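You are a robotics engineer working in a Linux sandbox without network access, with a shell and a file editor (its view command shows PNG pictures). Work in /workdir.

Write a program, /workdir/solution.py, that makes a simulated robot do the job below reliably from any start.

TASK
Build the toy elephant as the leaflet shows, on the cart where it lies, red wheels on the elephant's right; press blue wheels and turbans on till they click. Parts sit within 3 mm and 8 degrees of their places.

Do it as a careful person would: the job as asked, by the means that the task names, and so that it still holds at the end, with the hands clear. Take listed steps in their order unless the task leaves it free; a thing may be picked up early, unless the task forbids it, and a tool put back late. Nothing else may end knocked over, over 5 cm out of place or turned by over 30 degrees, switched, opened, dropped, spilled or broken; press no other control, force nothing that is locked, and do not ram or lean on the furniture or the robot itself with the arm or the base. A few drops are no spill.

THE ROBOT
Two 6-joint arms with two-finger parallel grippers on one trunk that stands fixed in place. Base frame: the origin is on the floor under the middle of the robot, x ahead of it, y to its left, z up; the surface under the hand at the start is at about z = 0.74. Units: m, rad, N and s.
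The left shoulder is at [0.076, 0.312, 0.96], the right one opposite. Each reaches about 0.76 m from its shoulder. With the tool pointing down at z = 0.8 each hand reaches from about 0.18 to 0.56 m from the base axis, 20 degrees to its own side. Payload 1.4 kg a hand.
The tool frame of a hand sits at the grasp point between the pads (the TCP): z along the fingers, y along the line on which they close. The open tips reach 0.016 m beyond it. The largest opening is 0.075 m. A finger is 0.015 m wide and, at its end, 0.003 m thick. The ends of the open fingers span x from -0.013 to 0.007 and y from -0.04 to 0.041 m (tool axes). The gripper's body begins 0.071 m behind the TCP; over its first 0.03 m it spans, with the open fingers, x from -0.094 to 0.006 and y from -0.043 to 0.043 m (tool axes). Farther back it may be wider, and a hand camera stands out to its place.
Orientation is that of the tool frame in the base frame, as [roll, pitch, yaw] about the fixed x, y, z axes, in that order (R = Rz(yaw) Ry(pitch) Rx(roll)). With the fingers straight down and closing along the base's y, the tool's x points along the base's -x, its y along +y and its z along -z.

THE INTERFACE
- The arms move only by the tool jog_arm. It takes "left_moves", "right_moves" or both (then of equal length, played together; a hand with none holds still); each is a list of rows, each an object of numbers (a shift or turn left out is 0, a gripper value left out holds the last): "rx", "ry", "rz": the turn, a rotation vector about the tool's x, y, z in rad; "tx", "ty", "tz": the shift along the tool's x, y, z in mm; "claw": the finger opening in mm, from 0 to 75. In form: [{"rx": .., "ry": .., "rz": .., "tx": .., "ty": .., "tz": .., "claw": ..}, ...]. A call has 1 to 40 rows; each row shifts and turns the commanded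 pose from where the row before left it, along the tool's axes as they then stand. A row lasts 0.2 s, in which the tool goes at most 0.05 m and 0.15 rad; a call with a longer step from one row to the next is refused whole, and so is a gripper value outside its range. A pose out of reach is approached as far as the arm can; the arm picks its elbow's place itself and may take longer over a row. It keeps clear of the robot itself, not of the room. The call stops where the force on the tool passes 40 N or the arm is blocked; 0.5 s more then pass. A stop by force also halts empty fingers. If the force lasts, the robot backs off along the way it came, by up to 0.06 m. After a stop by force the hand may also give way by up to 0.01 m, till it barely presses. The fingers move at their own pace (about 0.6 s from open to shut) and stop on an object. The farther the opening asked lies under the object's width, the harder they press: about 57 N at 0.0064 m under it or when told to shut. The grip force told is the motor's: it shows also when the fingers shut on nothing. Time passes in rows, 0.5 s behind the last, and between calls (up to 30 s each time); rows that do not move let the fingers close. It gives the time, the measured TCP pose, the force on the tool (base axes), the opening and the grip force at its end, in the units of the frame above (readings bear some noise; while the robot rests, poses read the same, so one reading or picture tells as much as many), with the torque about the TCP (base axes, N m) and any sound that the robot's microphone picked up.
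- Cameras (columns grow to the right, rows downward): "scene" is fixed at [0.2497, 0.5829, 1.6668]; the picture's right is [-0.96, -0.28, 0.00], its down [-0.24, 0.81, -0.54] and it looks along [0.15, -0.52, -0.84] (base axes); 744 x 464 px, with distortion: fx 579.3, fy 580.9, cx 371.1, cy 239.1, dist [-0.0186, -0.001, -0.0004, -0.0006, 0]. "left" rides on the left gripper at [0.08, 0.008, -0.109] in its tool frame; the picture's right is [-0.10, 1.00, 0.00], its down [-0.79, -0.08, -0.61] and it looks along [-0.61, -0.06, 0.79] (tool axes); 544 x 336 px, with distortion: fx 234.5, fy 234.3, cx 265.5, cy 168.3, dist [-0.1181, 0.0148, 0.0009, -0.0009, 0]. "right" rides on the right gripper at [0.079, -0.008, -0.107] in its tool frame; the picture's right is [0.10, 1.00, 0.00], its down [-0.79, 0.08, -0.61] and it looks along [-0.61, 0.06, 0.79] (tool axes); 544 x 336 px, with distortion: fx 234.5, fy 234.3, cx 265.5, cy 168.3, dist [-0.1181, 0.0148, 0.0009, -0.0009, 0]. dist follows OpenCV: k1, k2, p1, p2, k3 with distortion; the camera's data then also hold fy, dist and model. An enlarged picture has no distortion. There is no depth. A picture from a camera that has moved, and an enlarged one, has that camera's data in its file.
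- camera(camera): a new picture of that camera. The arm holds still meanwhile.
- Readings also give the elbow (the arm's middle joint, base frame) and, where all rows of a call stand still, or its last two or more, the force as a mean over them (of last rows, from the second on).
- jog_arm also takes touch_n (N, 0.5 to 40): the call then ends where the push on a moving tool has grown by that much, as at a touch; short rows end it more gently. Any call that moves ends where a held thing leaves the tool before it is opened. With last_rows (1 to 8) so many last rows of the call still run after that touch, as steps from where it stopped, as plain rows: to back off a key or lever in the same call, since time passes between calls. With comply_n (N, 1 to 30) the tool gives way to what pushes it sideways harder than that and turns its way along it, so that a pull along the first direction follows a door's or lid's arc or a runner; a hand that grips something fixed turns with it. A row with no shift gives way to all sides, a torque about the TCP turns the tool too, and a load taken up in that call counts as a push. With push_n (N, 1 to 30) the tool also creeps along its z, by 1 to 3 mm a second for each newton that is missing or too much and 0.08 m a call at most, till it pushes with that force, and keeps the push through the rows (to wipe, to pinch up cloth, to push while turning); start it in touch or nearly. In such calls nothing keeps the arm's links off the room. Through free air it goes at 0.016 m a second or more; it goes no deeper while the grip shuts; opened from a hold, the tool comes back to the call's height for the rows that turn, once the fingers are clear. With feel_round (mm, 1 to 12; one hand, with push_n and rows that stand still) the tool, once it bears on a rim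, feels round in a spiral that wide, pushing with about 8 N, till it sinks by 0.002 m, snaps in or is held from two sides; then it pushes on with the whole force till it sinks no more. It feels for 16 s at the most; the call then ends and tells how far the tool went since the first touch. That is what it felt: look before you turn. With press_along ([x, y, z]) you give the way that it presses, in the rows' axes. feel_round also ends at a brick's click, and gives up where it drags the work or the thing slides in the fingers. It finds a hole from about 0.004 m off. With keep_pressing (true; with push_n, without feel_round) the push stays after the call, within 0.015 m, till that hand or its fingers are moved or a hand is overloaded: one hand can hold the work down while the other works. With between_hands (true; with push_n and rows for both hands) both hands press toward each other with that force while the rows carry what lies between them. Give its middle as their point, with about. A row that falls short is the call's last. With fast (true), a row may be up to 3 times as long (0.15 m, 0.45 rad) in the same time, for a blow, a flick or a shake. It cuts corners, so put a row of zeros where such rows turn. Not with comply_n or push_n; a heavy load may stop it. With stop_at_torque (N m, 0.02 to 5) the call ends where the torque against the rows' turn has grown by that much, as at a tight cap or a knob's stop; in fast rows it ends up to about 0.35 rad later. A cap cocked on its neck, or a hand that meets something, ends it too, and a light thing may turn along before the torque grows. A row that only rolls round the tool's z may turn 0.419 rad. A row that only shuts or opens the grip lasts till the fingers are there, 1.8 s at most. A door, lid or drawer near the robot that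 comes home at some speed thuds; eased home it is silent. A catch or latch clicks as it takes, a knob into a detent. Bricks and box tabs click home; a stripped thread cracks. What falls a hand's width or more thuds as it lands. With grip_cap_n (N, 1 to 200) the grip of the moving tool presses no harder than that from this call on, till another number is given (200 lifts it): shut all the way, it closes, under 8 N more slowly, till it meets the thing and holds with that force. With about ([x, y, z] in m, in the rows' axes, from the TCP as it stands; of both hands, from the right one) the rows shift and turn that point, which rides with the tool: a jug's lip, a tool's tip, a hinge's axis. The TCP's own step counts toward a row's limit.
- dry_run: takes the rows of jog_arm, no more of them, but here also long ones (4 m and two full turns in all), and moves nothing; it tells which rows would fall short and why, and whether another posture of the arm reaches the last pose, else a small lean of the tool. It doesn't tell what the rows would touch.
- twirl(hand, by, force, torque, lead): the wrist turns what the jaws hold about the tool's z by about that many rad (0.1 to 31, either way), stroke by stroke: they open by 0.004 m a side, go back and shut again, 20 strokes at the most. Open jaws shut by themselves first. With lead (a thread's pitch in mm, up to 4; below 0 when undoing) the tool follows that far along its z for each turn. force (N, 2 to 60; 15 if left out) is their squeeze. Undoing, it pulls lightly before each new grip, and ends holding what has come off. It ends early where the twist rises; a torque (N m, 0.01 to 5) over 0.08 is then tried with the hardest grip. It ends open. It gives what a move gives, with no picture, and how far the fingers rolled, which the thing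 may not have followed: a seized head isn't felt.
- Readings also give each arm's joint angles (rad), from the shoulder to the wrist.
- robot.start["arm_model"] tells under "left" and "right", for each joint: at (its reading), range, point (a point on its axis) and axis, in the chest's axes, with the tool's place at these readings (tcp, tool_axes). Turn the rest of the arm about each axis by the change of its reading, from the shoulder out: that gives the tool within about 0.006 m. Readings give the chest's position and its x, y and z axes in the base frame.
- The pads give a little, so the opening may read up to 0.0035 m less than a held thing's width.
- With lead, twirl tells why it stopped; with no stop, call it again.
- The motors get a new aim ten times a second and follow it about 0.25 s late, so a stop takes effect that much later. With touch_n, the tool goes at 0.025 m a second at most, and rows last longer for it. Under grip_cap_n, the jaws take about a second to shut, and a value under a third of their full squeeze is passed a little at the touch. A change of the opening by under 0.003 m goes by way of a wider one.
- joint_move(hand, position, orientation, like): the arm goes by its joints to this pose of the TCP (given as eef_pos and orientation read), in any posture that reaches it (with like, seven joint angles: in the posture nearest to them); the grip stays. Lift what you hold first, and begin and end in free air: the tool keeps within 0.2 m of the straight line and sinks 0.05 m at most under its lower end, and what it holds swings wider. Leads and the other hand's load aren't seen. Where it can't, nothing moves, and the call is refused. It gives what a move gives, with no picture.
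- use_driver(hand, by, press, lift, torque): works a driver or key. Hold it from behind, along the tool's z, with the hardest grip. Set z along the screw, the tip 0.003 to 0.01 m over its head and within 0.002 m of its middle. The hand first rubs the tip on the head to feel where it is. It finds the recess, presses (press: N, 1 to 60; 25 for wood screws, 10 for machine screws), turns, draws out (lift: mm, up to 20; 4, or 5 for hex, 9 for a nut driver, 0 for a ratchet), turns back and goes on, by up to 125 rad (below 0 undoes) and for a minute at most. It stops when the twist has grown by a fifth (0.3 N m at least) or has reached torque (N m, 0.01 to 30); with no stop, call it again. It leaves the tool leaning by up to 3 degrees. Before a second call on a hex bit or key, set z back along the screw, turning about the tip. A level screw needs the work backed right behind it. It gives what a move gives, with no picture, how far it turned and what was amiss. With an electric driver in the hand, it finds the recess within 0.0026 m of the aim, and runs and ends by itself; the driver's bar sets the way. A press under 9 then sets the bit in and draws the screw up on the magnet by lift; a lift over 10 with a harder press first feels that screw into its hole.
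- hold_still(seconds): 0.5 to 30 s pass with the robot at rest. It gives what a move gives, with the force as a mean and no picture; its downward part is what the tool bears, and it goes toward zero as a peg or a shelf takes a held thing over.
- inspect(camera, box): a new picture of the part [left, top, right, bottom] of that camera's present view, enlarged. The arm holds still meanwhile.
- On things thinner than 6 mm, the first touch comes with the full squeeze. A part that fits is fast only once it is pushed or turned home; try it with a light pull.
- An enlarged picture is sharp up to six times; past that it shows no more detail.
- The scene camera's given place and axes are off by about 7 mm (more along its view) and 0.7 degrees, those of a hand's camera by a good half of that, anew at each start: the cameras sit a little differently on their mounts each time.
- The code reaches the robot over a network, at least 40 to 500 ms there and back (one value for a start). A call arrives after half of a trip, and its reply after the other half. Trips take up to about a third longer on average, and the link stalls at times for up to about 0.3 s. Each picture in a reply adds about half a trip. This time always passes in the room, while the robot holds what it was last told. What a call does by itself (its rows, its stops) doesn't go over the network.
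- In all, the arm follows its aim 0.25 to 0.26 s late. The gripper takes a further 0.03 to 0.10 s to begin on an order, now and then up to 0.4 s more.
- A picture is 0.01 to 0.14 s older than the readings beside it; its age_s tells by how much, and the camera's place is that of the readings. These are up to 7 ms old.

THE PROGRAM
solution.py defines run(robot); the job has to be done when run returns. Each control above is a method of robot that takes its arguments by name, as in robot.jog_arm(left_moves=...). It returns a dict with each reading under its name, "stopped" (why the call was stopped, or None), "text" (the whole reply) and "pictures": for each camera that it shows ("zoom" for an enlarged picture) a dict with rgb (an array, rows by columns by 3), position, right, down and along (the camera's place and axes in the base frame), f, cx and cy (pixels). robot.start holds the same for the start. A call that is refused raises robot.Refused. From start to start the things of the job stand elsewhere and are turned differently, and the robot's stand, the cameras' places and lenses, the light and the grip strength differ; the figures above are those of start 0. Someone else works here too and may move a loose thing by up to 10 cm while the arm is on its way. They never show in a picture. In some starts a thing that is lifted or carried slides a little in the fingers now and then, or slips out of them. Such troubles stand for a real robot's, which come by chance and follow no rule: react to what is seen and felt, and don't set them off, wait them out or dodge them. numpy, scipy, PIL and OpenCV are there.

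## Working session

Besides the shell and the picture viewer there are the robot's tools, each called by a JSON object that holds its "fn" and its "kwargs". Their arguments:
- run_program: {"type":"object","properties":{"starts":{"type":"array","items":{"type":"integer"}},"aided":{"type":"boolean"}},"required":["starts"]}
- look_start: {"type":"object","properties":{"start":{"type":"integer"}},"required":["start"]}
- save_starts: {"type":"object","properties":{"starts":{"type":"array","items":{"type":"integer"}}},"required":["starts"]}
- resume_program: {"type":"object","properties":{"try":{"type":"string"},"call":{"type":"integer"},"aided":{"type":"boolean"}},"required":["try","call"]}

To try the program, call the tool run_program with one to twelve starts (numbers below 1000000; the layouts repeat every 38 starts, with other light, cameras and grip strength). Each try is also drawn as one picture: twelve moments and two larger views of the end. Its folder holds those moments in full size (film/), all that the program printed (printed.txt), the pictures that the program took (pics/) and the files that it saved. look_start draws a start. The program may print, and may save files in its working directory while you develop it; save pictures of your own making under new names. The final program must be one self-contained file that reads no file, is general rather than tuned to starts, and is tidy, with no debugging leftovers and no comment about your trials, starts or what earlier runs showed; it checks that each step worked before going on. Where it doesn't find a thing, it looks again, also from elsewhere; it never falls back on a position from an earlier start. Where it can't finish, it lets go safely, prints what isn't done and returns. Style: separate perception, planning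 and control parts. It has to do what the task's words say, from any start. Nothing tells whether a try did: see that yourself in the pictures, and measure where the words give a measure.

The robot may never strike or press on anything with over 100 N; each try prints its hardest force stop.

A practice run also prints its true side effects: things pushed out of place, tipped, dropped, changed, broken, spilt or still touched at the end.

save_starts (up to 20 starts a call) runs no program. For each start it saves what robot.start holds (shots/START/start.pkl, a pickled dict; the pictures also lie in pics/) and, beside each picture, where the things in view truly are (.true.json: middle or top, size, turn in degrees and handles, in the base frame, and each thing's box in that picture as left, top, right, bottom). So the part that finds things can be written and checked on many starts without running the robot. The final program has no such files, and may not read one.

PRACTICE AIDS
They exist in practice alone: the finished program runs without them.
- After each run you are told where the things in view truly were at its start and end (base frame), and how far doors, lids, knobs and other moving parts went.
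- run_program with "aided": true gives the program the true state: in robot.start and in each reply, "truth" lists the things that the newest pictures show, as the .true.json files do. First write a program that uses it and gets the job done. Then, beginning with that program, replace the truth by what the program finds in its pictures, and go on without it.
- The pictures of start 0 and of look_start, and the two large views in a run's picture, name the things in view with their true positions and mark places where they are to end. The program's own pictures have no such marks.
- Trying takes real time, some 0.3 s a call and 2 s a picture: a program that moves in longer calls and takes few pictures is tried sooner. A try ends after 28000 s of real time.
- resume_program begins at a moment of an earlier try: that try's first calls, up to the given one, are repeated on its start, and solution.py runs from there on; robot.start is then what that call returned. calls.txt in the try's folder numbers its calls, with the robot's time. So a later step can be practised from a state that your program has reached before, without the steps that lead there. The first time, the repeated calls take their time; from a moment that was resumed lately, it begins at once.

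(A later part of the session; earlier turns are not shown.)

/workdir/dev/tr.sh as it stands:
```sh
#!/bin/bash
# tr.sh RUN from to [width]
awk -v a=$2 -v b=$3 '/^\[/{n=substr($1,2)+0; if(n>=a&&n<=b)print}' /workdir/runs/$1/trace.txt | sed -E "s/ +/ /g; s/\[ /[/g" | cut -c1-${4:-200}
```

{"fn": "run_program", "kwargs": {"starts": [57,14,42,48,6,39,54,46,40,55,89,81], "aided": true}}

```text
start 57: the program ran to its end; ended at 1116 s after 827 calls; force stops 0; side effects: none; picture: runs/029_start57/film.png
truly, at the start (base frame, m): red wheel with axle middle [0.318, 0.28, 0.768], turned -69.0 degrees; red wheel with axle middle [0.398, 0.28, 0.768], turned -69.0 degrees; wooden elephant middle [0.578, 0.238, 0.791], turned -73.0 degrees; elephant ears middle [0.533, -0.107, 0.77], turned -90.0 degrees; red saddle middle [0.232, 0.337, 0.76], turned 75.0 degrees; yellow seat middle [0.496, 0.214, 0.751], turned 71.0 degrees; toy parasol middle [0.511, -0.286, 0.776], turned 42.0 degrees; blue rider middle [0.25, -0.201, 0.764], turned 161.0 degrees; green guard middle [0.65, -0.203, 0.762], turned 43.0 degrees; blue rider middle [0.57, -0.096, 0.764], turned -47.0 degrees; green guard middle [0.38, -0.178, 0.762], turned -49.0 degrees; blue wheel middle [0.318, -0.07, 0.768], turned 180.0 degrees; blue wheel middle [0.398, -0.07, 0.768], turned 180.0 degrees; orange turban middle [0.254, -0.266, 0.748], turned 12.0 degrees; orange turban middle [0.366, 0.015, 0.748], turned -93.0 degrees; gilt spire middle [0.273, -0.48, 0.76], turned -90.0 degrees
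truly, at the end (base frame, m): red wheel with axle middle [0.512, 0.079, 0.767], turned 0.0 degrees; red wheel with axle middle [0.352, 0.078, 0.767], turned 1.0 degrees; wooden elephant middle [0.41, 0.08, 0.839], turned -180.0 degrees; elephant ears middle [0.382, 0.08, 0.866], turned -90.0 degrees; red saddle middle [0.436, 0.08, 0.862], turned 0.0 degrees; yellow seat middle [0.436, 0.08, 0.893], turned 180.0 degrees; toy parasol middle [0.436, 0.08, 0.943], turned 123.0 degrees; blue rider middle [0.458, 0.081, 0.916], turned 146.0 degrees; green guard middle [0.319, 0.079, 0.805], turned 88.0 degrees; blue rider middle [0.414, 0.081, 0.916], turned -17.0 degrees; green guard middle [0.545, 0.08, 0.805], turned -64.0 degrees; blue wheel middle [0.352, 0.04, 0.767], turned 1.0 degrees; blue wheel middle [0.512, 0.041, 0.767], turned 0.0 degrees; orange turban middle [0.414, 0.081, 0.942], turned 132.0 degrees; orange turban middle [0.458, 0.081, 0.942], turned 101.0 degrees; pine toy cart middle [0.432, 0.08, 0.776], turned -180.0 degrees
[827] ## The elephant is built.

start 14: the program ran to its end; ended at 1198 s after 644 calls; force stops 0; side effects: none; picture: runs/029_start14/film.png
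truly, at the start (base frame, m): red wheel with axle middle [0.418, 0.28, 0.768], turned -69.0 degrees; red wheel with axle middle [0.498, 0.28, 0.768], turned -69.0 degrees; wooden elephant middle [0.633, 0.398, 0.791], turned 147.0 degrees; elephant ears middle [0.633, -0.107, 0.77], turned -90.0 degrees; red saddle middle [0.329, 0.147, 0.76], turned -90.0 degrees; yellow seat middle [0.342, 0.318, 0.751], turned -109.0 degrees; toy parasol middle [0.621, -0.257, 0.775], turned -160.0 degrees; blue rider middle [0.396, 0.173, 0.764], turned -152.0 degrees; green guard middle [0.345, 0.0, 0.762], turned -143.0 degrees; blue rider middle [0.357, -0.138, 0.764], turned 132.0 degrees; green guard middle [0.593, 0.019, 0.762], turned 160.0 degrees; blue wheel middle [0.418, -0.07, 0.768], turned 180.0 degrees; blue wheel middle [0.498, -0.07, 0.768], turned 180.0 degrees; orange turban middle [0.509, -0.149, 0.748], turned -116.0 degrees; orange turban middle [0.367, -0.278, 0.748], turned -50.0 degrees; jar middle [0.463, 0.555, 0.756], turned -90.0 degrees
truly, at the end (base frame, m): red wheel with axle middle [0.452, 0.079, 0.767], turned -180.0 degrees; red wheel with axle middle [0.612, 0.078, 0.767], turned 0.0 degrees; wooden elephant middle [0.526, 0.216, 0.765], turned 164.0 degrees; elephant ears middle [0.515, 0.076, 0.797], turned -93.0 degrees; red saddle middle [0.329, 0.147, 0.76], turned -90.0 degrees; yellow seat middle [0.342, 0.318, 0.751], turned -109.0 degrees; toy parasol middle [0.621, -0.257, 0.775], turned -160.0 degrees; blue rider middle [0.396, 0.173, 0.764], turned -152.0 degrees; green guard middle [0.345, 0.0, 0.762], turned -143.0 degrees; blue rider middle [0.357, -0.138, 0.764], turned 132.0 degrees; green guard middle [0.363, 0.044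, 0.762], turned 100.0 degrees; blue wheel middle [0.452, 0.041, 0.767], turned -180.0 degrees; blue wheel middle [0.612, 0.04, 0.767], turned 0.0 degrees; orange turban middle [0.509, -0.149, 0.748], turned -116.0 degrees; orange turban middle [0.367, -0.278, 0.748], turned -50.0 degrees; jar middle [0.463, 0.555, 0.756], turned -90.0 degrees
[391] ## Setback at the ears: stopped in row 9 (right hand): the held thing left the tool; the commanded pose is now the measured one
[474] ## Setback at the ears: it doesn't sit in its place
[549] ## Setback at the elephant: no way to do it was found
[583] ## Setback at the elephant: the elephant isn't where it was
[640] ## Setback at the elephant: the elephant isn't where it was
[644] ## Stopped, since the elephant isn't where it was. Not done: elephant, ears, saddle, seat, rear rider, front rider, rear turban, front turban, parasol, rear guard, front guard.

start 42: the program ran to its end; ended at 1549 s after 989 calls; force stops 0; side effects: none; picture: runs/029_start42/film.png
truly, at the start (base frame, m): red wheel with axle middle [0.418, 0.33, 0.768], turned -69.0 degrees; red wheel with axle middle [0.498, 0.33, 0.768], turned -69.0 degrees; wooden elephant middle [0.627, 0.306, 0.791], turned -98.0 degrees; elephant ears middle [0.633, -0.057, 0.77], turned -90.0 degrees; red saddle middle [0.706, 0.375, 0.76], turned 94.0 degrees; yellow seat middle [0.473, 0.456, 0.751], turned 163.0 degrees; toy parasol middle [0.478, -0.138, 0.776], turned -104.0 degrees; blue rider middle [0.652, 0.028, 0.764], turned -98.0 degrees; green guard middle [0.341, 0.02, 0.762], turned -161.0 degrees; blue rider middle [0.35, -0.21, 0.764], turned -150.0 degrees; green guard middle [0.524, 0.029, 0.762], turned 73.0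 degrees; blue wheel middle [0.418, -0.02, 0.768], turned 180.0 degrees; blue wheel middle [0.498, -0.02, 0.768], turned 180.0 degrees; orange turban middle [0.423, 0.185, 0.748], turned -142.0 degrees; orange turban middle [0.347, 0.106, 0.748], turned 5.0 degrees; pine toy cart middle [0.533, 0.13, 0.776], turned 180.0 degrees
truly, at the end (base frame, m): red wheel with axle middle [0.452, 0.13, 0.767], turned -180.0 degrees; red wheel with axle middle [0.612, 0.129, 0.767], turned 0.0 degrees; wooden elephant middle [0.51, 0.13, 0.839], turned 180.0 degrees; elephant ears middle [0.482, 0.131, 0.866], turned -91.0 degrees; red saddle middle [0.536, 0.13, 0.862], turned 0.0 degrees; yellow seat middle [0.536, 0.13, 0.893], turned 180.0 degrees; toy parasol middle [0.536, 0.13, 0.943], turned 151.0 degrees; blue rider middle [0.559, 0.13, 0.916], turned 143.0 degrees; green guard middle [0.645, 0.13, 0.805], turned -146.0 degrees; blue rider middle [0.514, 0.129, 0.916], turned -147.0 degrees; green guard middle [0.419, 0.131, 0.805], turned 103.0 degrees; blue wheel middle [0.452, 0.092, 0.767], turned 174.0 degrees; orange turban middle [0.559, 0.13, 0.942], turned -55.0 degrees; orange turban middle [0.514, 0.129, 0.942], turned 110.0 degrees; gilt spire middle [0.373, -0.43, 0.76], turned -90.0 degrees; green altar block middle [0.383, -0.57, 0.753], turned -86.0 degrees
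[818] ## Setback at the parasol: it doesn't sit in its place
[989] ## The elephant is built.

start 48: the program ran to its end; ended at 1309 s after 794 calls; force stops 0; side effects: none; picture: runs/029_start48/film.png
truly, at the start (base frame, m): red wheel with axle middle [0.268, 0.38, 0.768], turned -69.0 degrees; red wheel with axle middle [0.348, 0.38, 0.768], turned -69.0 degrees; wooden elephant middle [0.489, 0.344, 0.791], turned 2.0 degrees; elephant ears middle [0.483, -0.007, 0.77], turned -90.0 degrees; red saddle middle [0.294, 0.49, 0.76], turned -48.0 degrees; yellow seat middle [0.519, 0.442, 0.751], turned -83.0 degrees; toy parasol middle [0.561, 0.056, 0.776], turned 91.0 degrees; blue rider middle [0.367, -0.106, 0.764], turned 25.0 degrees; green guard middle [0.269, 0.079, 0.762], turned 7.0 degrees; blue rider middle [0.442, -0.195, 0.764], turned -77.0 degrees; green guard middle [0.535, -0.068, 0.762], turned -39.0 degrees; blue wheel middle [0.268, 0.03, 0.768], turned 180.0 degrees; blue wheel middle [0.348, 0.03, 0.768], turned 180.0 degrees; orange turban middle [0.312, 0.089, 0.748], turned -124.0 degrees; orange turban middle [0.426, 0.021, 0.748], turned -102.0 degrees; pine toy cart middle [0.383, 0.18, 0.776], turned 180.0 degrees
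truly, at the end (base frame, m): red wheel with axle middle [0.463, 0.178, 0.767], turned 0.0 degrees; red wheel with axle middle [0.303, 0.178, 0.767], turned -180.0 degrees; wooden elephant middle [0.362, 0.179, 0.839], turned -180.0 degrees; elephant ears middle [0.333, 0.179, 0.866], turned -90.0 degrees; red saddle middle [0.388, 0.179, 0.862], turned -180.0 degrees; yellow seat middle [0.388, 0.179, 0.893], turned 3.0 degrees; toy parasol middle [0.388, 0.179, 0.943], turned -166.0 degrees; blue rider middle [0.411, 0.18, 0.916], turned -77.0 degrees; green guard middle [0.497, 0.179, 0.805], turned -25.0 degrees; blue rider middle [0.365, 0.178, 0.916], turned 21.0 degrees; green guard middle [0.27, 0.18, 0.805], turned -176.0 degrees; blue wheel middle [0.303, 0.14, 0.767], turned 1.0 degrees; orange turban middle [0.365, 0.178, 0.942], turned 153.0 degrees; orange turban middle [0.411, 0.18, 0.942], turned 3.0 degrees; green altar block middle [0.233, -0.52, 0.753], turned -86.0 degrees; green roof tier middle [0.298, -0.419, 0.748], turned -84.0 degrees
[794] ## The elephant is built.

start 6: the program ran to its end; ended at 989 s after 725 calls; force stops 0; side effects: none; picture: runs/029_start6/film.png
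truly, at the start (base frame, m): red wheel with axle middle [0.318, 0.28, 0.768], turned -69.0 degrees; red wheel with axle middle [0.398, 0.28, 0.768], turned -69.0 degrees; wooden elephant middle [0.535, 0.392, 0.791], turned -144.0 degrees; elephant ears middle [0.533, -0.107, 0.77], turned -90.0 degrees; red saddle middle [0.493, 0.25, 0.76], turned -99.0 degrees; yellow seat middle [0.599, 0.24, 0.751], turned 151.0 degrees; toy parasol middle [0.483, -0.233, 0.776], turned -96.0 degrees; blue rider middle [0.342, -0.176, 0.764], turned -49.0 degrees; green guard middle [0.473, -0.141, 0.762], turned 59.0 degrees; blue rider middle [0.636, 0.103, 0.764], turned 159.0 degrees; green guard middle [0.379, -0.277, 0.762], turned 124.0 degrees; blue wheel middle [0.318, -0.07, 0.768], turned -180.0 degrees; blue wheel middle [0.398, -0.07, 0.768], turned -180.0 degrees; orange turban middle [0.614, -0.117, 0.748], turned 115.0 degrees; orange turban middle [0.468, -0.063, 0.748], turned 170.0 degrees; gilt spire middle [0.273, -0.48, 0.76], turned -90.0 degrees
truly, at the end (base frame, m): red wheel with axle middle [0.352, 0.079, 0.767], turned 1.0 degrees; red wheel with axle middle [0.512, 0.079, 0.767], turned 1.0 degrees; wooden elephant middle [0.411, 0.08, 0.839], turned 180.0 degrees; elephant ears middle [0.382, 0.08, 0.866], turned -90.0 degrees; red saddle middle [0.436, 0.08, 0.862], turned 0.0 degrees; yellow seat middle [0.436, 0.08, 0.893], turned 180.0 degrees; toy parasol middle [0.436, 0.08, 0.943], turned -11.0 degrees; blue rider middle [0.458, 0.08, 0.916], turned -34.0 degrees; green guard middle [0.545, 0.08, 0.805], turned 31.0 degrees; blue rider middle [0.414, 0.08, 0.916], turned -172.0 degrees; green guard middle [0.319, 0.079, 0.805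], turned 161.0 degrees; blue wheel middle [0.352, 0.041, 0.767], turned -180.0 degrees; blue wheel middle [0.512, 0.041, 0.767], turned -180.0 degrees; orange turban middle [0.414, 0.08, 0.942], turned 144.0 degrees; orange turban middle [0.458, 0.08, 0.942], turned -160.0 degrees; pine toy cart middle [0.432, 0.08, 0.776], turned -180.0 degrees
[725] ## The elephant is built.

start 39: the program ran to its end; ended at 1279 s after 799 calls; force stops 0; side effects: none; picture: runs/029_start39/film.png
truly, at the start (base frame, m): red wheel with axle middle [0.368, 0.33, 0.768], turned -69.0 degrees; red wheel with axle middle [0.448, 0.33, 0.768], turned -69.0 degrees; wooden elephant middle [0.589, 0.4, 0.791], turned -37.0 degrees; elephant ears middle [0.583, -0.057, 0.77], turned -90.0 degrees; red saddle middle [0.318, 0.423, 0.76], turned 153.0 degrees; yellow seat middle [0.293, 0.333, 0.751], turned 140.0 degrees; toy parasol middle [0.616, -0.18, 0.776], turned 106.0 degrees; blue rider middle [0.364, 0.012, 0.764], turned -28.0 degrees; green guard middle [0.282, -0.195, 0.762], turned -131.0 degrees; blue rider middle [0.678, 0.088, 0.764], turned -47.0 degrees; green guard middle [0.505, -0.142, 0.762], turned -95.0 degrees; blue wheel middle [0.368, -0.02, 0.768], turned -180.0 degrees; blue wheel middle [0.448, -0.02, 0.768], turned -180.0 degrees; orange turban middle [0.472, -0.092, 0.748], turned 94.0 degrees; orange turban middle [0.459, -0.175, 0.748], turned -64.0 degrees; gilt spire middle [0.323, -0.43, 0.76], turned -90.0 degrees
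truly, at the end (base frame, m): red wheel with axle middle [0.562, 0.129, 0.767], turned -1.0 degrees; red wheel with axle middle [0.402, 0.129, 0.767], turned 0.0 degrees; wooden elephant middle [0.46, 0.13, 0.839], turned 179.0 degrees; elephant ears middle [0.432, 0.13, 0.866], turned -91.0 degrees; red saddle middle [0.485, 0.13, 0.862], turned 179.0 degrees; yellow seat middle [0.486, 0.129, 0.893], turned 179.0 degrees; toy parasol middle [0.486, 0.13, 0.943], turned 154.0 degrees; blue rider middle [0.508, 0.129, 0.916], turned -74.0 degrees; green guard middle [0.595, 0.129, 0.805], turned -117.0 degrees; blue rider middle [0.463, 0.13, 0.916], turned -151.0 degrees; green guard middle [0.369, 0.129, 0.805], turned -50.0 degrees; blue wheel middle [0.402, 0.091, 0.767], turned 154.0 degrees; blue wheel middle [0.562, 0.091, 0.767], turned -1.0 degrees; orange turban middle [0.508, 0.129, 0.942], turned 138.0 degrees; orange turban middle [0.463, 0.13, 0.942], turned 25.0 degrees; gilt spire middle [0.323, -0.43, 0.76], turned -90.0 degrees
[799] ## The elephant is built.

start 54: the program ran to its end; ended at 1051 s after 720 calls; force stops 0; side effects: none; picture: runs/029_start54/film.png
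truly, at the start (base frame, m): red wheel with axle middle [0.268, 0.33, 0.768], turned -69.0 degrees; red wheel with axle middle [0.348, 0.33, 0.768], turned -69.0 degrees; wooden elephant middle [0.51, 0.448, 0.791], turned 79.0 degrees; elephant ears middle [0.483, -0.057, 0.77], turned -90.0 degrees; red saddle middle [0.3, 0.452, 0.76], turned 119.0 degrees; yellow seat middle [0.522, 0.216, 0.751], turned -63.0 degrees; toy parasol middle [0.302, -0.173, 0.776], turned 95.0 degrees; blue rider middle [0.188, 0.089, 0.764], turned 84.0 degrees; green guard middle [0.29, -0.236, 0.762], turned -131.0 degrees; blue rider middle [0.424, -0.138, 0.764], turned -142.0 degrees; green guard middle [0.219, -0.08, 0.762], turned -72.0 degrees; blue wheel middle [0.268, -0.02, 0.768], turned 180.0 degrees; blue wheel middle [0.348, -0.02, 0.768], turned 180.0 degrees; orange turban middle [0.424, 0.027, 0.748], turned 68.0 degrees; orange turban middle [0.272, -0.104, 0.748], turned -161.0 degrees; pine toy cart middle [0.383, 0.13, 0.776], turned 180.0 degrees
truly, at the end (base frame, m): red wheel with axle middle [0.303, 0.129, 0.767], turned 0.0 degrees; red wheel with axle middle [0.463, 0.128, 0.767], turned 0.0 degrees; wooden elephant middle [0.362, 0.13, 0.839], turned 180.0 degrees; elephant ears middle [0.334, 0.13, 0.866], turned -91.0 degrees; red saddle middle [0.387, 0.13, 0.862], turned -180.0 degrees; yellow seat middle [0.388, 0.13, 0.893], turned 0.0 degrees; toy parasol middle [0.387, 0.13, 0.943], turned -169.0 degrees; blue rider middle [0.411, 0.13, 0.916], turned -22.0 degrees; green guard middle [0.27, 0.131, 0.805], turned -66.0 degrees; blue rider middle [0.366, 0.131, 0.916], turned 158.0 degrees; green guard middle [0.496, 0.13, 0.805],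 turned 93.0 degrees; blue wheel middle [0.462, 0.09, 0.767], turned 180.0 degrees; blue wheel middle [0.303, 0.091, 0.767], turned 1.0 degrees; orange turban middle [0.366, 0.131, 0.942], turned -172.0 degrees; orange turban middle [0.411, 0.13, 0.942], turned -41.0 degrees; pine toy cart middle [0.383, 0.13, 0.776], turned 180.0 degrees
[720] ## The elephant is built.

start 46: the program ran to its end; ended at 1196 s after 781 calls; force stops 0; side effects: none; picture: runs/029_start46/film.png
truly, at the start (base frame, m): red wheel with axle middle [0.268, 0.33, 0.768], turned -69.0 degrees; red wheel with axle middle [0.348, 0.33, 0.768], turned -69.0 degrees; wooden elephant middle [0.537, 0.394, 0.791], turned -79.0 degrees; elephant ears middle [0.483, -0.057, 0.77], turned -90.0 degrees; red saddle middle [0.372, 0.451, 0.76], turned 53.0 degrees; yellow seat middle [0.494, 0.218, 0.751], turned 178.0 degrees; toy parasol middle [0.326, 0.032, 0.776], turned 65.0 degrees; blue rider middle [0.198, 0.055, 0.764], turned 149.0 degrees; green guard middle [0.185, 0.171, 0.762], turned 124.0 degrees; blue rider middle [0.404, -0.222, 0.764], turned 168.0 degrees; green guard middle [0.297, -0.121, 0.762], turned 29.0 degrees; blue wheel middle [0.268, -0.02, 0.768], turned -180.0 degrees; blue wheel middle [0.348, -0.02, 0.768], turned -180.0 degrees; orange turban middle [0.556, -0.065, 0.748], turned 50.0 degrees; orange turban middle [0.274, -0.197, 0.748], turned 35.0 degrees; pine toy cart middle [0.383, 0.13, 0.776], turned -180.0 degrees
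truly, at the end (base frame, m): red wheel with axle middle [0.464, 0.129, 0.767], turned -1.0 degrees; red wheel with axle middle [0.304, 0.129, 0.767], turned 0.0 degrees; wooden elephant middle [0.363, 0.13, 0.839], turned 180.0 degrees; elephant ears middle [0.334, 0.13, 0.866], turned -91.0 degrees; red saddle middle [0.389, 0.13, 0.862], turned -1.0 degrees; yellow seat middle [0.389, 0.129, 0.893], turned -180.0 degrees; toy parasol middle [0.389, 0.129, 0.943], turned 152.0 degrees; blue rider middle [0.366, 0.13, 0.916], turned -78.0 degrees; green guard middle [0.271, 0.13, 0.805], turned -27.0 degrees; blue rider middle [0.412, 0.13, 0.916], turned -162.0 degrees; green guard middle [0.497, 0.129, 0.805], turned 60.0 degrees; blue wheel middle [0.304, 0.091, 0.767], turned 0.0 degrees; orange turban middle [0.412, 0.13, 0.942], turned 140.0 degrees; orange turban middle [0.366, 0.13, 0.942], turned 95.0 degrees; gilt spire middle [0.223, -0.43, 0.76], turned -90.0 degrees; green altar block middle [0.233, -0.57, 0.753], turned -86.0 degrees
[781] ## The elephant is built.

start 40: the program ran to its end; ended at 1329 s after 796 calls; force stops 0; side effects: none; picture: runs/029_start40/film.png
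truly, at the start (base frame, m): red wheel with axle middle [0.318, 0.28, 0.768], turned -69.0 degrees; red wheel with axle middle [0.398, 0.28, 0.768], turned -69.0 degrees; wooden elephant middle [0.515, 0.194, 0.791], turned 9.0 degrees; elephant ears middle [0.533, -0.107, 0.77], turned -90.0 degrees; red saddle middle [0.516, 0.263, 0.76], turned -164.0 degrees; yellow seat middle [0.477, 0.362, 0.751], turned 8.0 degrees; toy parasol middle [0.301, -0.26, 0.776], turned -78.0 degrees; blue rider middle [0.608, -0.122, 0.764], turned -34.0 degrees; green guard middle [0.702, -0.174, 0.762], turned -12.0 degrees; blue rider middle [0.46, -0.066, 0.764], turned 164.0 degrees; green guard middle [0.455, -0.279, 0.762], turned 107.0 degrees; blue wheel middle [0.318, -0.07, 0.768], turned 180.0 degrees; blue wheel middle [0.398, -0.07, 0.768], turned 180.0 degrees; orange turban middle [0.423, -0.216, 0.748], turned -55.0 degrees; orange turban middle [0.628, -0.225, 0.748], turned 72.0 degrees; pine toy cart middle [0.433, 0.08, 0.776], turned 180.0 degrees
truly, at the end (base frame, m): red wheel with axle middle [0.513, 0.078, 0.767], turned 0.0 degrees; red wheel with axle middle [0.353, 0.079, 0.767], turned 0.0 degrees; wooden elephant middle [0.411, 0.079, 0.839], turned 180.0 degrees; elephant ears middle [0.382, 0.079, 0.866], turned -90.0 degrees; red saddle middle [0.437, 0.079, 0.862], turned 180.0 degrees; yellow seat middle [0.437, 0.08, 0.893], turned 0.0 degrees; toy parasol middle [0.437, 0.08, 0.943], turned -169.0 degrees; blue rider middle [0.414, 0.08, 0.916], turned -2.0 degrees; green guard middle [0.32, 0.08, 0.805], turned 1.0 degrees; green guard middle [0.546, 0.079, 0.805], turned -118.0 degrees; blue wheel middle [0.513, 0.04, 0.767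], turned 0.0 degrees; blue wheel middle [0.353, 0.041, 0.767], turned 2.0 degrees; orange turban middle [0.414, 0.08, 0.942], turned 119.0 degrees; pine toy cart middle [0.433, 0.079, 0.776], turned 180.0 degrees; gilt spire middle [0.273, -0.48, 0.76], turned -90.0 degrees; green altar block middle [0.283, -0.62, 0.753], turned -86.0 degrees
[85] ## Setback at the rear axle: stopped in row 9 (left hand): the held thing left the tool; the commanded pose is now the measured one
[796] ## The elephant is built.

start 55: the program ran to its end; ended at 1353 s after 799 calls; force stops 0; side effects: none; picture: runs/029_start55/film.png
truly, at the start (base frame, m): red wheel with axle middle [0.418, 0.28, 0.768], turned -69.0 degrees; red wheel with axle middle [0.498, 0.28, 0.768], turned -69.0 degrees; wooden elephant middle [0.656, 0.309, 0.791], turned -92.0 degrees; elephant ears middle [0.633, -0.107, 0.77], turned -90.0 degrees; red saddle middle [0.627, 0.176, 0.76], turned 79.0 degrees; yellow seat middle [0.422, 0.159, 0.751], turned -10.0 degrees; toy parasol middle [0.761, -0.182, 0.776], turned 108.0 degrees; blue rider middle [0.369, -0.019, 0.764], turned 171.0 degrees; green guard middle [0.503, 0.17, 0.762], turned -144.0 degrees; blue rider middle [0.577, -0.096, 0.764], turned 85.0 degrees; green guard middle [0.423, -0.138, 0.762], turned 153.0 degrees; blue wheel middle [0.418, -0.07, 0.768], turned 180.0 degrees; blue wheel middle [0.498, -0.07, 0.768], turned 180.0 degrees; orange turban middle [0.41, -0.234, 0.748], turned 153.0 degrees; orange turban middle [0.423, 0.017, 0.748], turned -108.0 degrees; pine toy cart middle [0.533, 0.08, 0.776], turned 180.0 degrees
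truly, at the end (base frame, m): red wheel with axle middle [0.453, 0.079, 0.767], turned 0.0 degrees; red wheel with axle middle [0.613, 0.079, 0.767], turned 0.0 degrees; wooden elephant middle [0.512, 0.08, 0.839], turned 180.0 degrees; elephant ears middle [0.483, 0.081, 0.866], turned -90.0 degrees; red saddle middle [0.538, 0.08, 0.862], turned 179.0 degrees; yellow seat middle [0.538, 0.08, 0.893], turned 0.0 degrees; toy parasol middle [0.538, 0.08, 0.943], turned 45.0 degrees; blue rider middle [0.561, 0.08, 0.916], turned -145.0 degrees; green guard middle [0.42, 0.081, 0.805], turned -56.0 degrees; blue rider middle [0.516, 0.08, 0.916], turned 114.0 degrees; green guard middle [0.647, 0.079, 0.805], turned 165.0 degrees; blue wheel middle [0.453, 0.041, 0.767], turned 180.0 degrees; blue wheel middle [0.613, 0.041, 0.767], turned 0.0 degrees; orange turban middle [0.516, 0.08, 0.942], turned -132.0 degrees; orange turban middle [0.561, 0.08, 0.942], turned -138.0 degrees; gilt spire middle [0.373, -0.48, 0.76], turned -90.0 degrees
[373] ## Setback at the saddle: the saddle isn't where it was
[799] ## The elephant is built.

start 89: the program ran to its end; ended at 652 s after 374 calls; force stops 0; side effects: none; picture: runs/029_start89/film.png
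truly, at the start (base frame, m): red wheel with axle middle [0.368, 0.28, 0.768], turned -69.0 degrees; red wheel with axle middle [0.448, 0.28, 0.768], turned -69.0 degrees; wooden elephant middle [0.573, 0.242, 0.791], turned -57.0 degrees; elephant ears middle [0.583, -0.107, 0.77], turned -90.0 degrees; red saddle middle [0.616, 0.419, 0.76], turned -18.0 degrees; yellow seat middle [0.348, 0.412, 0.751], turned -129.0 degrees; toy parasol middle [0.431, -0.116, 0.776], turned 101.0 degrees; blue rider middle [0.28, -0.165, 0.764], turned -29.0 degrees; green guard middle [0.285, -0.01, 0.762], turned 47.0 degrees; blue rider middle [0.388, -0.215, 0.764], turned -20.0 degrees; green guard middle [0.513, -0.171, 0.762], turned -176.0 degrees; blue wheel middle [0.368, -0.07, 0.768], turned 180.0 degrees; blue wheel middle [0.448, -0.07, 0.768], turned 180.0 degrees; orange turban middle [0.593, -0.252, 0.748], turned 117.0 degrees; orange turban middle [0.271, -0.086, 0.748], turned 33.0 degrees; pine toy cart middle [0.483, 0.08, 0.776], turned 180.0 degrees
truly, at the end (base frame, m): red wheel with axle middle [0.404, 0.078, 0.767], turned 0.0 degrees; red wheel with axle middle [0.564, 0.08, 0.767], turned 0.0 degrees; wooden elephant middle [0.573, 0.263, 0.791], turned -50.0 degrees; elephant ears middle [0.583, -0.107, 0.77], turned -90.0 degrees; red saddle middle [0.616, 0.419, 0.76], turned -18.0 degrees; yellow seat middle [0.348, 0.412, 0.751], turned -129.0 degrees; toy parasol middle [0.323, -0.126, 0.776], turned 20.0 degrees; blue rider middle [0.28, -0.165, 0.764], turned -29.0 degrees; green guard middle [0.285, -0.01, 0.762], turned 47.0 degrees; blue rider middle [0.388, -0.215, 0.764], turned -20.0 degrees; green guard middle [0.513, -0.171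, 0.762], turned -176.0 degrees; blue wheel middle [0.404, 0.04, 0.767], turned 0.0 degrees; blue wheel middle [0.548, -0.039, 0.746], turned 42.0 degrees; orange turban middle [0.593, -0.252, 0.748], turned 117.0 degrees; orange turban middle [0.271, -0.086, 0.748], turned 33.0 degrees; gilt spire middle [0.323, -0.48, 0.76], turned -90.0 degrees
[94] ## Setback at the rear axle: stopped in row 10 (left hand): the held thing left the tool; the commanded pose is now the measured one
[233] ## Setback at the rear blue wheel: the wheel sits badly in the hand
[291] ## Setback at the rear blue wheel: the parasol has slipped
[339] ## Setback at the rear blue wheel: the wheel isn't where it was
[370] ## Setback at the rear blue wheel: the wheel isn't where it was
[374] ## Stopped, since the wheel isn't where it was. Not done: rear blue wheel, elephant, ears, saddle, seat, rear rider, front rider, rear turban, front turban, parasol, rear guard, front guard.

start 81: the program ran to its end; ended at 1555 s after 891 calls; force stops 0; side effects: none; picture: runs/029_start81/film.png
truly, at the start (base frame, m): red wheel with axle middle [0.318, 0.23, 0.768], turned -69.0 degrees; red wheel with axle middle [0.398, 0.23, 0.768], turned -69.0 degrees; wooden elephant middle [0.528, 0.266, 0.791], turned -7.0 degrees; elephant ears middle [0.533, -0.157, 0.77], turned -90.0 degrees; red saddle middle [0.235, 0.416, 0.76], turned 54.0 degrees; yellow seat middle [0.33, 0.365, 0.751], turned 4.0 degrees; toy parasol middle [0.577, -0.286, 0.776], turned 70.0 degrees; blue rider middle [0.579, -0.069, 0.764], turned -154.0 degrees; green guard middle [0.363, -0.228, 0.762], turned -144.0 degrees; blue rider middle [0.476, -0.164, 0.764], turned 13.0 degrees; green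 guard middle [0.247, -0.307, 0.762], turned 100.0 degrees; blue wheel middle [0.318, -0.12, 0.768], turned 180.0 degrees; blue wheel middle [0.398, -0.12, 0.768], turned 180.0 degrees; orange turban middle [0.506, -0.013, 0.748], turned -134.0 degrees; orange turban middle [0.313, -0.233, 0.748], turned 13.0 degrees; pine toy cart middle [0.433, 0.03, 0.776], turned 180.0 degrees
truly, at the end (base frame, m): red wheel with axle middle [0.353, 0.028, 0.767], turned 0.0 degrees; red wheel with axle middle [0.513, 0.029, 0.767], turned 0.0 degrees; wooden elephant middle [0.412, 0.029, 0.839], turned 180.0 degrees; elephant ears middle [0.383, 0.029, 0.866], turned -90.0 degrees; red saddle middle [0.438, 0.029, 0.862], turned 0.0 degrees; yellow seat middle [0.437, 0.029, 0.893], turned 1.0 degrees; toy parasol middle [0.437, 0.031, 0.944], turned 169.0 degrees; blue rider middle [0.46, 0.029, 0.916], turned -155.0 degrees; green guard middle [0.546, 0.03, 0.805], turned -169.0 degrees; blue rider middle [0.415, 0.029, 0.916], turned 118.0 degrees; green guard middle [0.32, 0.029, 0.805], turned 161.0 degrees; blue wheel middle [0.353, -0.01, 0.767], turned 1.0 degrees; blue wheel middle [0.513, -0.009, 0.767], turned 179.0 degrees; orange turban middle [0.415, 0.029, 0.942], turned 17.0 degrees; pine toy cart middle [0.433, 0.029, 0.776], turned -180.0 degrees; gilt spire middle [0.273, -0.53, 0.76], turned -90.0 degrees
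[110] ## Setback at the rear axle: the hand doesn't get to its pose
[891] ## The elephant is built.
```

```bash
cd /workdir && dev/tr.sh 029_start14 368 644 190 | grep -v "settle ->" | cut -c1-200
```

```text
[368] follow -> axle True l0.93x10 / l0.83x13 err[5.6 0.4 0.6] sd[0.45, 0.3, 0.43]
[368] inspect -> front axle 0.20 [-0.6 0.1 -0.6] [-0.1 -0. 0.3]
[368] follow -> axle False err[166.2 0. 0.7] sd[0.61, 1.01, 0.62]
[369] view -> left True [-31. 172.2 177.2]
[371] follow -> axle True l0.92x160 l0.93x160 / l0.92x160 l0.93x160 err[6.2 1.8 1.4] sd[0.13, 0.25, 0.29]
[371] inspect -> rear axle 0.21 [-0. 0.5 0.3] [-0. -0. 0.1]
[373] follow -> elephant True l0.74x90 s0.81x160 / l0.74x90 s0.79x160 err[6.4 0. 0.4] sd[0.15, 0.26, 0.14]
[373] inspect -> elephant 0.25 [-0.6 -0.6 0.2] [-0.1 0. -0.3]
[373] ADVANCE ears t=578 real=739 cpu=84
[376] follow -> ears True s0.79x126 / s0.78x129 err[5.8 0.2 1.4] sd[0.26, 0.24, 0.15]
[377] next_carry ears None .
[377] next_carry -> <ears 7.7 to ears>
[377] take ears <right c5.7 z[0.27, 0.73, -0.63] x[-0.1 -0.6 -0.8] at[628.7 -139.4 790.7] o39 askew>
[381] follow -> ears True r0.81x68 s0.67x48 r0.80x66 / r0.79x70 s0.64x46 r0.80x67 err[5.8 0.4 1.4] sd[0.18, 0.24, 0.12]
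[387] follow -> ears True r0.86x55 / r0.85x55 err[5.8 0.6 1.3] sd[0.23, 0.49, 0.11]
[391] !! stopped in row 9 (right hand): the held thing left the tool; the commanded pose is now the measured one
[391] ## Setback at the ears: stopped in row 9 (right hand): the held thing left the tool; the commanded pose is now the measured one
[394] route -> right [0. 0. 12.] [-0. -0. -0.]
[396] follow -> axle False err[5.8 0.7 0.3] sd[0.61, 1.0, 0.61]
[397] view -> left True [-130.9 -111.1 176.9]
[398] follow -> axle True l0.89x11 / l0.82x11 err[5.5 0.4 0.5] sd[0.45, 0.29, 0.42]
[398] inspect -> front axle 0.16 [-0.5 -0.1 -0.4] [-0.1 -0. 0.3]
[398] follow -> axle False err[166. 0.5 0.7] sd[0.6, 1.01, 0.61]
[399] view -> left True [-32.7 170.2 175.7]
[401] follow -> axle True l0.92x160 l0.91x160 / l0.92x160 l0.92x160 err[6. 1.9 1.3] sd[0.13, 0.24, 0.27]
[401] inspect -> rear axle 0.20 [0.1 0.4 0.5] [0.1 -0. 0. ]
[403] follow -> elephant True l0.72x93 s0.80x160 / l0.74x91 s0.79x160 err[6.4 0.1 0.4] sd[0.15, 0.26, 0.14]
[403] inspect -> elephant 0.24 [-0.5 -0.6 0.3] [-0.1 0. -0.3]
[403] ADVANCE ears t=639 real=803 cpu=92
[406] follow -> ears True s0.82x127 / s0.82x128 err[6.1 0.7 1.3] sd[0.26, 0.23, 0.15]
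[407] next_carry ears None .
[407] next_carry -> <ears 8.2 to ears>
[407] take ears <right c7.1 z[0.27, 0.73, -0.63] x[-0.1 -0.6 -0.8] at[627.6 -150. 777.8] o39 askew>
[411] follow -> ears True r0.80x72 s0.64x40 r0.80x68 / r0.80x72 s0.64x40 r0.79x68 err[6. 0.8 1.4] sd[0.17, 0.24, 0.12]
[420] follow -> ears True r0.84x36 / r0.81x37 err[5.9 0.7 1.4] sd[0.25, 0.48, 0.1]
[427] follow -> ears True r0.49x30 / r0.64x43 err[5.3 -2. 17.9] sd[0.56, 2.42, 0.45] inhand[-1.9 1.1 56.9][-0.685, -0.02, -0.728] w6.6
[427] bring <ears 8.2 to ears>
[430] follow -> ears True r0.66x39 s0.20x35 / r0.83x24 s0.44x53 / s0.59x52 r0.73x24 err[5.3 2.2 0.6] sd[0.24, 0.46, 0.31] inhand[15.9 0.8 61.4][-0.947, 0.004, -0.322] w6.3
[430] route -> right [0. 29.7 29.7] [-0. -0. -0.]
[433] follow -> ears True r0.57x45 / r0.70x62 / r0.77x45 err[4.7 1.4 3.7] sd[0.8, 1.1, 1.11] inhand[12.2 0.9 61.9][-0.903, 0.011, -0.43] w6.3
[435] follow -> ears True r0.58x40 / r0.78x24 / r0.87x26 err[4.3 1.8 5.2] sd[0.8, 3.02, 1.9] inhand[11. 0.9 62.4][-0.89, 0.017, -0.456] w6.3
[435] insert <right c1.0 z[0.03, 0.9, -0.43] x[-0. -0.4 -0.9] at[486.7 29.7 878.1] o25> ears
[436] view -> left True [-185. 2.5 119.4]
[438] follow -> ears True r0.50x46 l0.12x105 / r0.78x25 l0.68x107 / r0.79x34 l0.67x108 err[4.7 0.7 1.5] sd[0.38, 0.2, 0.28] inhand[16.1 0.6 59.5][-0.94, 0.019, -0.341] w6.3
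[444] follow -> ears True r0.63x38 l0.12x106 / r0.76x31 l0.70x109 / r0.66x31 l0.71x108 err[5.5 0.9 1.3] sd[0.35, 0.19, 0.26] inhand[16.4 0.6 59.7][-0.939, 0.022, -0.344] w6.3
[452] feed -> True 0.0 d=-1.6 lat[-0.2 1.2 -0. ] F[1.8 0.6 0.2]
[459] follow -> ears False r0.14x41 l0.02x78 / r0.20x52 l0.09x81 / l0.35x81 r0.11x60 err[4.9 1. 45.3] sd[0.65, 0.69, 0.65]
[461] view -> left True [-165.8 -59.4 175.8]
[464] follow -> ears True l0.04x91 s0.02x106 l0.09x88 / l0.43x76 s0.19x63 l0.56x73 / s0.15x119 l0.24x103 l0.28x102 err[-5.6 -1. 20. ] sd[0.47, 0.38, 0.71]
[466] view -> right True [-133.9 -112.9 175.5]
[469] follow -> ears True r0.02x81 s0.03x98 r0.02x76 / r0.07x82 s0.06x120 r0.08x72 / s0.55x85 r0.66x49 r0.70x49 / r0.72x47 r0.67x49 s0.55x80 err[4.4 0.5 3.1] sd[0.29, 0.32, 0.39]
[471] view -> left True [-132.4 -111.2 175.9]
[474] follow -> ears True l0.04x57 s0.03x83 l0.06x70 / l0.19x69 s0.20x92 l0.26x67 / s0.48x81 l0.65x47 l0.74x45 / l0.24x72 l0.17x74 s0.09x95 err[4.2 0.7 3.4] sd[0.29, 0.32, 0.44]
[474] inspect -> ears 14.39 [1. -0.2 -43.1] [1.5 -0.6 -0.7]
[474] ## Setback at the ears: it doesn't sit in its place
[476] follow -> axle False err[5.8 0.8 0.4] sd[0.6, 1.0, 0.6]
[477] view -> left True [-134.7 -113.8 177.9]
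[478] follow -> axle True l0.79x13 / l0.86x13 err[5.4 0.6 0.7] sd[0.45, 0.29, 0.42]
[478] inspect -> front axle 0.09 [-0.5 -0. -0. ] [0. 0. 0.3]
[478] follow -> axle False err[5.9 1.7 0.7] sd[0.6, 1.0, 0.6]
[479] view -> left True [-29.5 170.6 178. ]
[481] follow -> axle True l0.91x160 l0.90x160 / l0.92x160 l0.90x160 err[6. 2.3 1.4] sd[0.13, 0.24, 0.27]
[481] inspect -> rear axle 0.29 [0.2 0.7 0.7] [0.2 0. 0. ]
[483] follow -> elephant False l0.06x82 s0.05x160 / l0.09x95 s0.06x160 / s0.08x160 l0.06x79 err[-10.1 -135.6 73.6] sd[0.7, 0.7, 0.7]
[484] view -> left True [-202.2 2.2 200.3]
[487] follow -> elephant False l0.10x110 s0.03x160 l0.07x95 / l0.10x111 s0.04x160 l0.08x97 / s0.04x160 l0.07x111 l0.09x101 / l0.09x92 l0.09x114 s0.04x160 err[-10.1 -135.6 73.6] sd[0.7, 0.7, 
[489] view -> right True [36.7 -202.5 201.3]
[492] follow -> elephant False r0.05x160 s0.06x160 r0.04x146 / r0.08x160 s0.07x160 r0.12x140 / s0.07x160 r0.04x160 r0.05x151 / r0.15x139 r0.12x160 s0.06x160 err[-10.1 -135.6 73.6] sd[0.7, 0.
[494] view -> left True [-100.5 175.8 201.1]
[497] follow -> elephant False l0.07x158 s0.06x160 l0.08x135 / l0.09x160 s0.05x160 l0.05x133 / s0.08x160 l0.05x160 l0.04x137 / l0.04x136 l0.05x160 s0.04x160 err[-10.1 -135.6 73.6] sd[0.7, 0.
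[499] view -> right True [-154.1 -131. 202.5]
[502] follow -> elephant False r0.05x149 s0.03x160 r0.05x121 / r0.05x144 s0.05x160 r0.07x122 / s0.04x160 r0.03x151 r0.05x126 / r0.07x126 r0.03x148 s0.02x160 err[-10.1 -135.6 73.6] sd[0.7, 0.
[502] inspect -> LOST
[502] ADVANCE elephant t=858 real=1041 cpu=131
[505] follow -> ears False s0.00x125 / s0.07x140 err[155.6 -185.1 -48.7] sd[1.0, 1.0, 0.05]
[506] view -> right True [-30.9 -175.3 176. ]
[509] follow -> ears False r0.06x85 s0.00x126 r0.07x80 / r0.08x51 s0.04x115 r0.07x36 / s0.05x96 r0.02x96 r0.03x92 / r0.01x36 r0.15x36 s0.05x116 err[155.6 -185.1 -48.7] sd[1.0, 1.0, 0.05]
[510] find -> ears False scene up1.00
[510] find -> elephant False scene up1.00
[511] view -> left True [-105.2 -37.2 309.6]
[512] observe -> left 0.71x705 cart[5.7 0.7 0.3]
[513] find -> ears True left [69.6 -23.6 -76.4] [552.6 55.4 743.6] up0.00
[515] find -> elephant False left up0.00
[516] view -> left True [20.5 109.6 309.7]
[517] observe -> left 0.74x379 cart[5.7 0.7 0.3]
[521] find -> elephant False left up-0.00
[522] view -> left True [-84.7 74.4 311.9]
[523] observe -> left 0.69x415 cart[5.7 0.7 0.3]
[526] find -> elephant False left up-0.00
[528] view -> left True [-107.7 -40.9 310.9]
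[529] observe -> left 0.73x357 cart[5.7 0.7 0.3]
[531] find -> elephant False left up0.00
[533] view -> right True [-112.9 -1.3 308.3]
[534] observe -> right 0.61x637 cart[5.7 0.7 0.3]
[536] find -> elephant False right up-0.00
[537] view -> right True [55.8 -96. 311.4]
[538] observe -> right 0.74x564 cart[5.7 0.7 0.3]
[541] find -> elephant False right up-0.00
[542] view -> right True [-103.7 -41.3 311.5]
[543] observe -> right 0.68x449 cart[5.7 0.7 0.4]
[545] find -> elephant False right up-0.00
[546] view -> right True [-86.8 -69.5 308. ]
[547] observe -> right 0.70x226 cart[5.7 0.7 0.4]
[548] find -> elephant False right up-0.00
[549] next_carry elephant None .
[549] next_carry -> None
[549] ## Setback at the elephant: no way to do it was found
[550] follow -> axle False err[5.8 0.8 0.1] sd[0.6, 1.0, 0.6]
[551] view -> left True [-133.7 -111.9 177.3]
[552] follow -> axle True l0.86x16 / l0.76x17 err[5.4 0.8 0.7] sd[0.42, 0.28, 0.4]
[552] inspect -> front axle 0.10 [-0.5 0.1 -0. ] [0.1 0. 0.4]
[552] follow -> axle False err[6.1 1.8 0.8] sd[0.6, 1.0, 0.6]
[553] view -> left True [-166. 59. 177.2]
[555] follow -> axle True l0.65x93 l0.80x67 / l0.80x104 l0.89x60 err[8.4 0.1 -1.9] sd[0.35, 0.16, 0.36]
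[558] view -> right True [-175.5 -0.9 178.8]
[560] follow -> axle True r0.84x47 r0.80x27 / r0.88x48 r0.79x25 err[6.6 1.7 0.3] sd[0.31, 0.14, 0.31]
[560] inspect -> rear axle 0.31 [0.5 0.1 -0.3] [0.4 0. 0.4]
[560] ADVANCE elephant t=1002 real=1202 cpu=161
[564] find -> elephant False scene up-0.00
[565] view -> left True [-105.8 -37.2 310.9]
[566] observe -> left 0.72x697 cart[5.7 0.6 0.4]
[568] find -> elephant False left up0.00
[569] view -> left True [20.9 108.8 309.4]
[570] observe -> left 0.75x375 cart[5.7 0.7 0.4]
[573] find -> elephant False left up-0.00
[574] view -> left True [-86.4 75.5 309. ]
[575] observe -> left 0.70x412 cart[5.7 0.7 0.4]
[578] find -> elephant True left [3.2 -0.9 -10.7] [529.2 215.1 754.3] up-0.00
[578] next_carry elephant None .
[578] next_carry -> <elephant 9.0 to elephant>
[578] take elephant <left c3.3 z[-0.0, 0.0, -1.0] x[0.3 1. 0. ] at[541.5 166. 767.1] o14>
[583] follow -> elephant False l0.30x139 s0.15x160 l0.27x132 / l0.32x142 s0.23x160 l0.32x134 / s0.27x160 l0.30x140 l0.31x135 / l0.31x133 l0.33x140 s0.22x160 err[3.2 -0.9 -10.7] sd[0.22, 0.2,
[583] ## Setback at the elephant: the elephant isn't where it was
[587] follow -> axle False err[5.7 0.9 0.4] sd[0.6, 1.0, 0.6]
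[588] view -> left True [-133.1 -115.3 176.1]
[589] follow -> axle True l0.72x16 / l0.83x16 err[5.4 0.6 0.7] sd[0.42, 0.29, 0.41]
[589] inspect -> front axle 0.06 [-0.4 -0. 0. ] [0.1 0. 0.4]
[589] follow -> axle False err[6.1 1.6 0.6] sd[0.6, 1.0, 0.6]
[590] view -> left True [-167.6 58.3 176.8]
[592] follow -> axle True l0.68x94 l0.82x66 / l0.81x106 l0.88x59 err[8.3 0.2 -1.8] sd[0.36, 0.16, 0.36]
[595] view -> right True [-175.2 0.6 176.2]
[597] follow -> axle True r0.86x45 r0.79x25 / r0.87x45 r0.78x24 err[6.7 1.6 0.1] sd[0.3, 0.14, 0.31]
[597] inspect -> rear axle 0.38 [0.7 -0. -0.5] [0.3 0. 0.3]
[597] ADVANCE elephant t=1083 real=1287 cpu=177
[601] find -> elephant False scene up-0.00
[602] view -> left True [-105.5 -37.7 310.1]
[603] observe -> left 0.73x672 cart[5.7 0.7 0.4]
[606] find -> elephant False left up0.00
[607] view -> left True [21.3 109.4 310.1]
[608] observe -> left 0.73x401 cart[5.7 0.7 0.4]
[610] find -> elephant False left up0.00
[611] view -> left True [-85.8 74.3 311.1]
[612] observe -> left 0.69x396 cart[5.6 0.7 0.4]
[614] find -> elephant False left up0.00
[616] view -> left True [-107.3 -41.1 307.9]
[617] observe -> left 0.72x353 cart[5.6 0.7 0.4]
[619] find -> elephant False left up-0.00
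[621] view -> right True [-112.6 -1.1 312.2]
[622] observe -> right 0.60x633 cart[5.6 0.7 0.4]
[624] find -> elephant False right up0.00
[625] view -> right True [55.8 -96. 309.8]
[626] observe -> right 0.73x554 cart[5.6 0.7 0.4]
[629] find -> elephant False right up-0.00
[630] view -> right True [-104.7 -39.2 311.1]
[631] observe -> right 0.66x452 cart[5.6 0.7 0.4]
[633] find -> elephant True right [8.7 13.9 -10.6] [534.7 229.9 754.4] up0.00
[633] next_carry elephant None .
[633] next_carry -> <elephant 5.4 to elephant>
[633] take elephant <left c0.6 z[-0.0, -0.0, -1.0] x[0.3 1. -0. ] at[545.3 180.4 761.4] o27>
[640] follow -> elephant False l0.08x140 s0.16x160 l0.08x139 / l0.26x152 s0.23x160 l0.23x150 / s0.24x160 l0.08x141 l0.06x138 / l0.33x146 l0.36x148 s0.11x160 err[8.7 13.9 -10.6] sd[0.8, 0.67,
[640] ## Setback at the elephant: the elephant isn't where it was
[644] ## Stopped, since the elephant isn't where it was. Not done: elephant, ears, saddle, seat, rear rider, front rider, rear turban, front turban, parasol, rear guard, front guard.
[644] END robot time 1198.2 cpu 202
```

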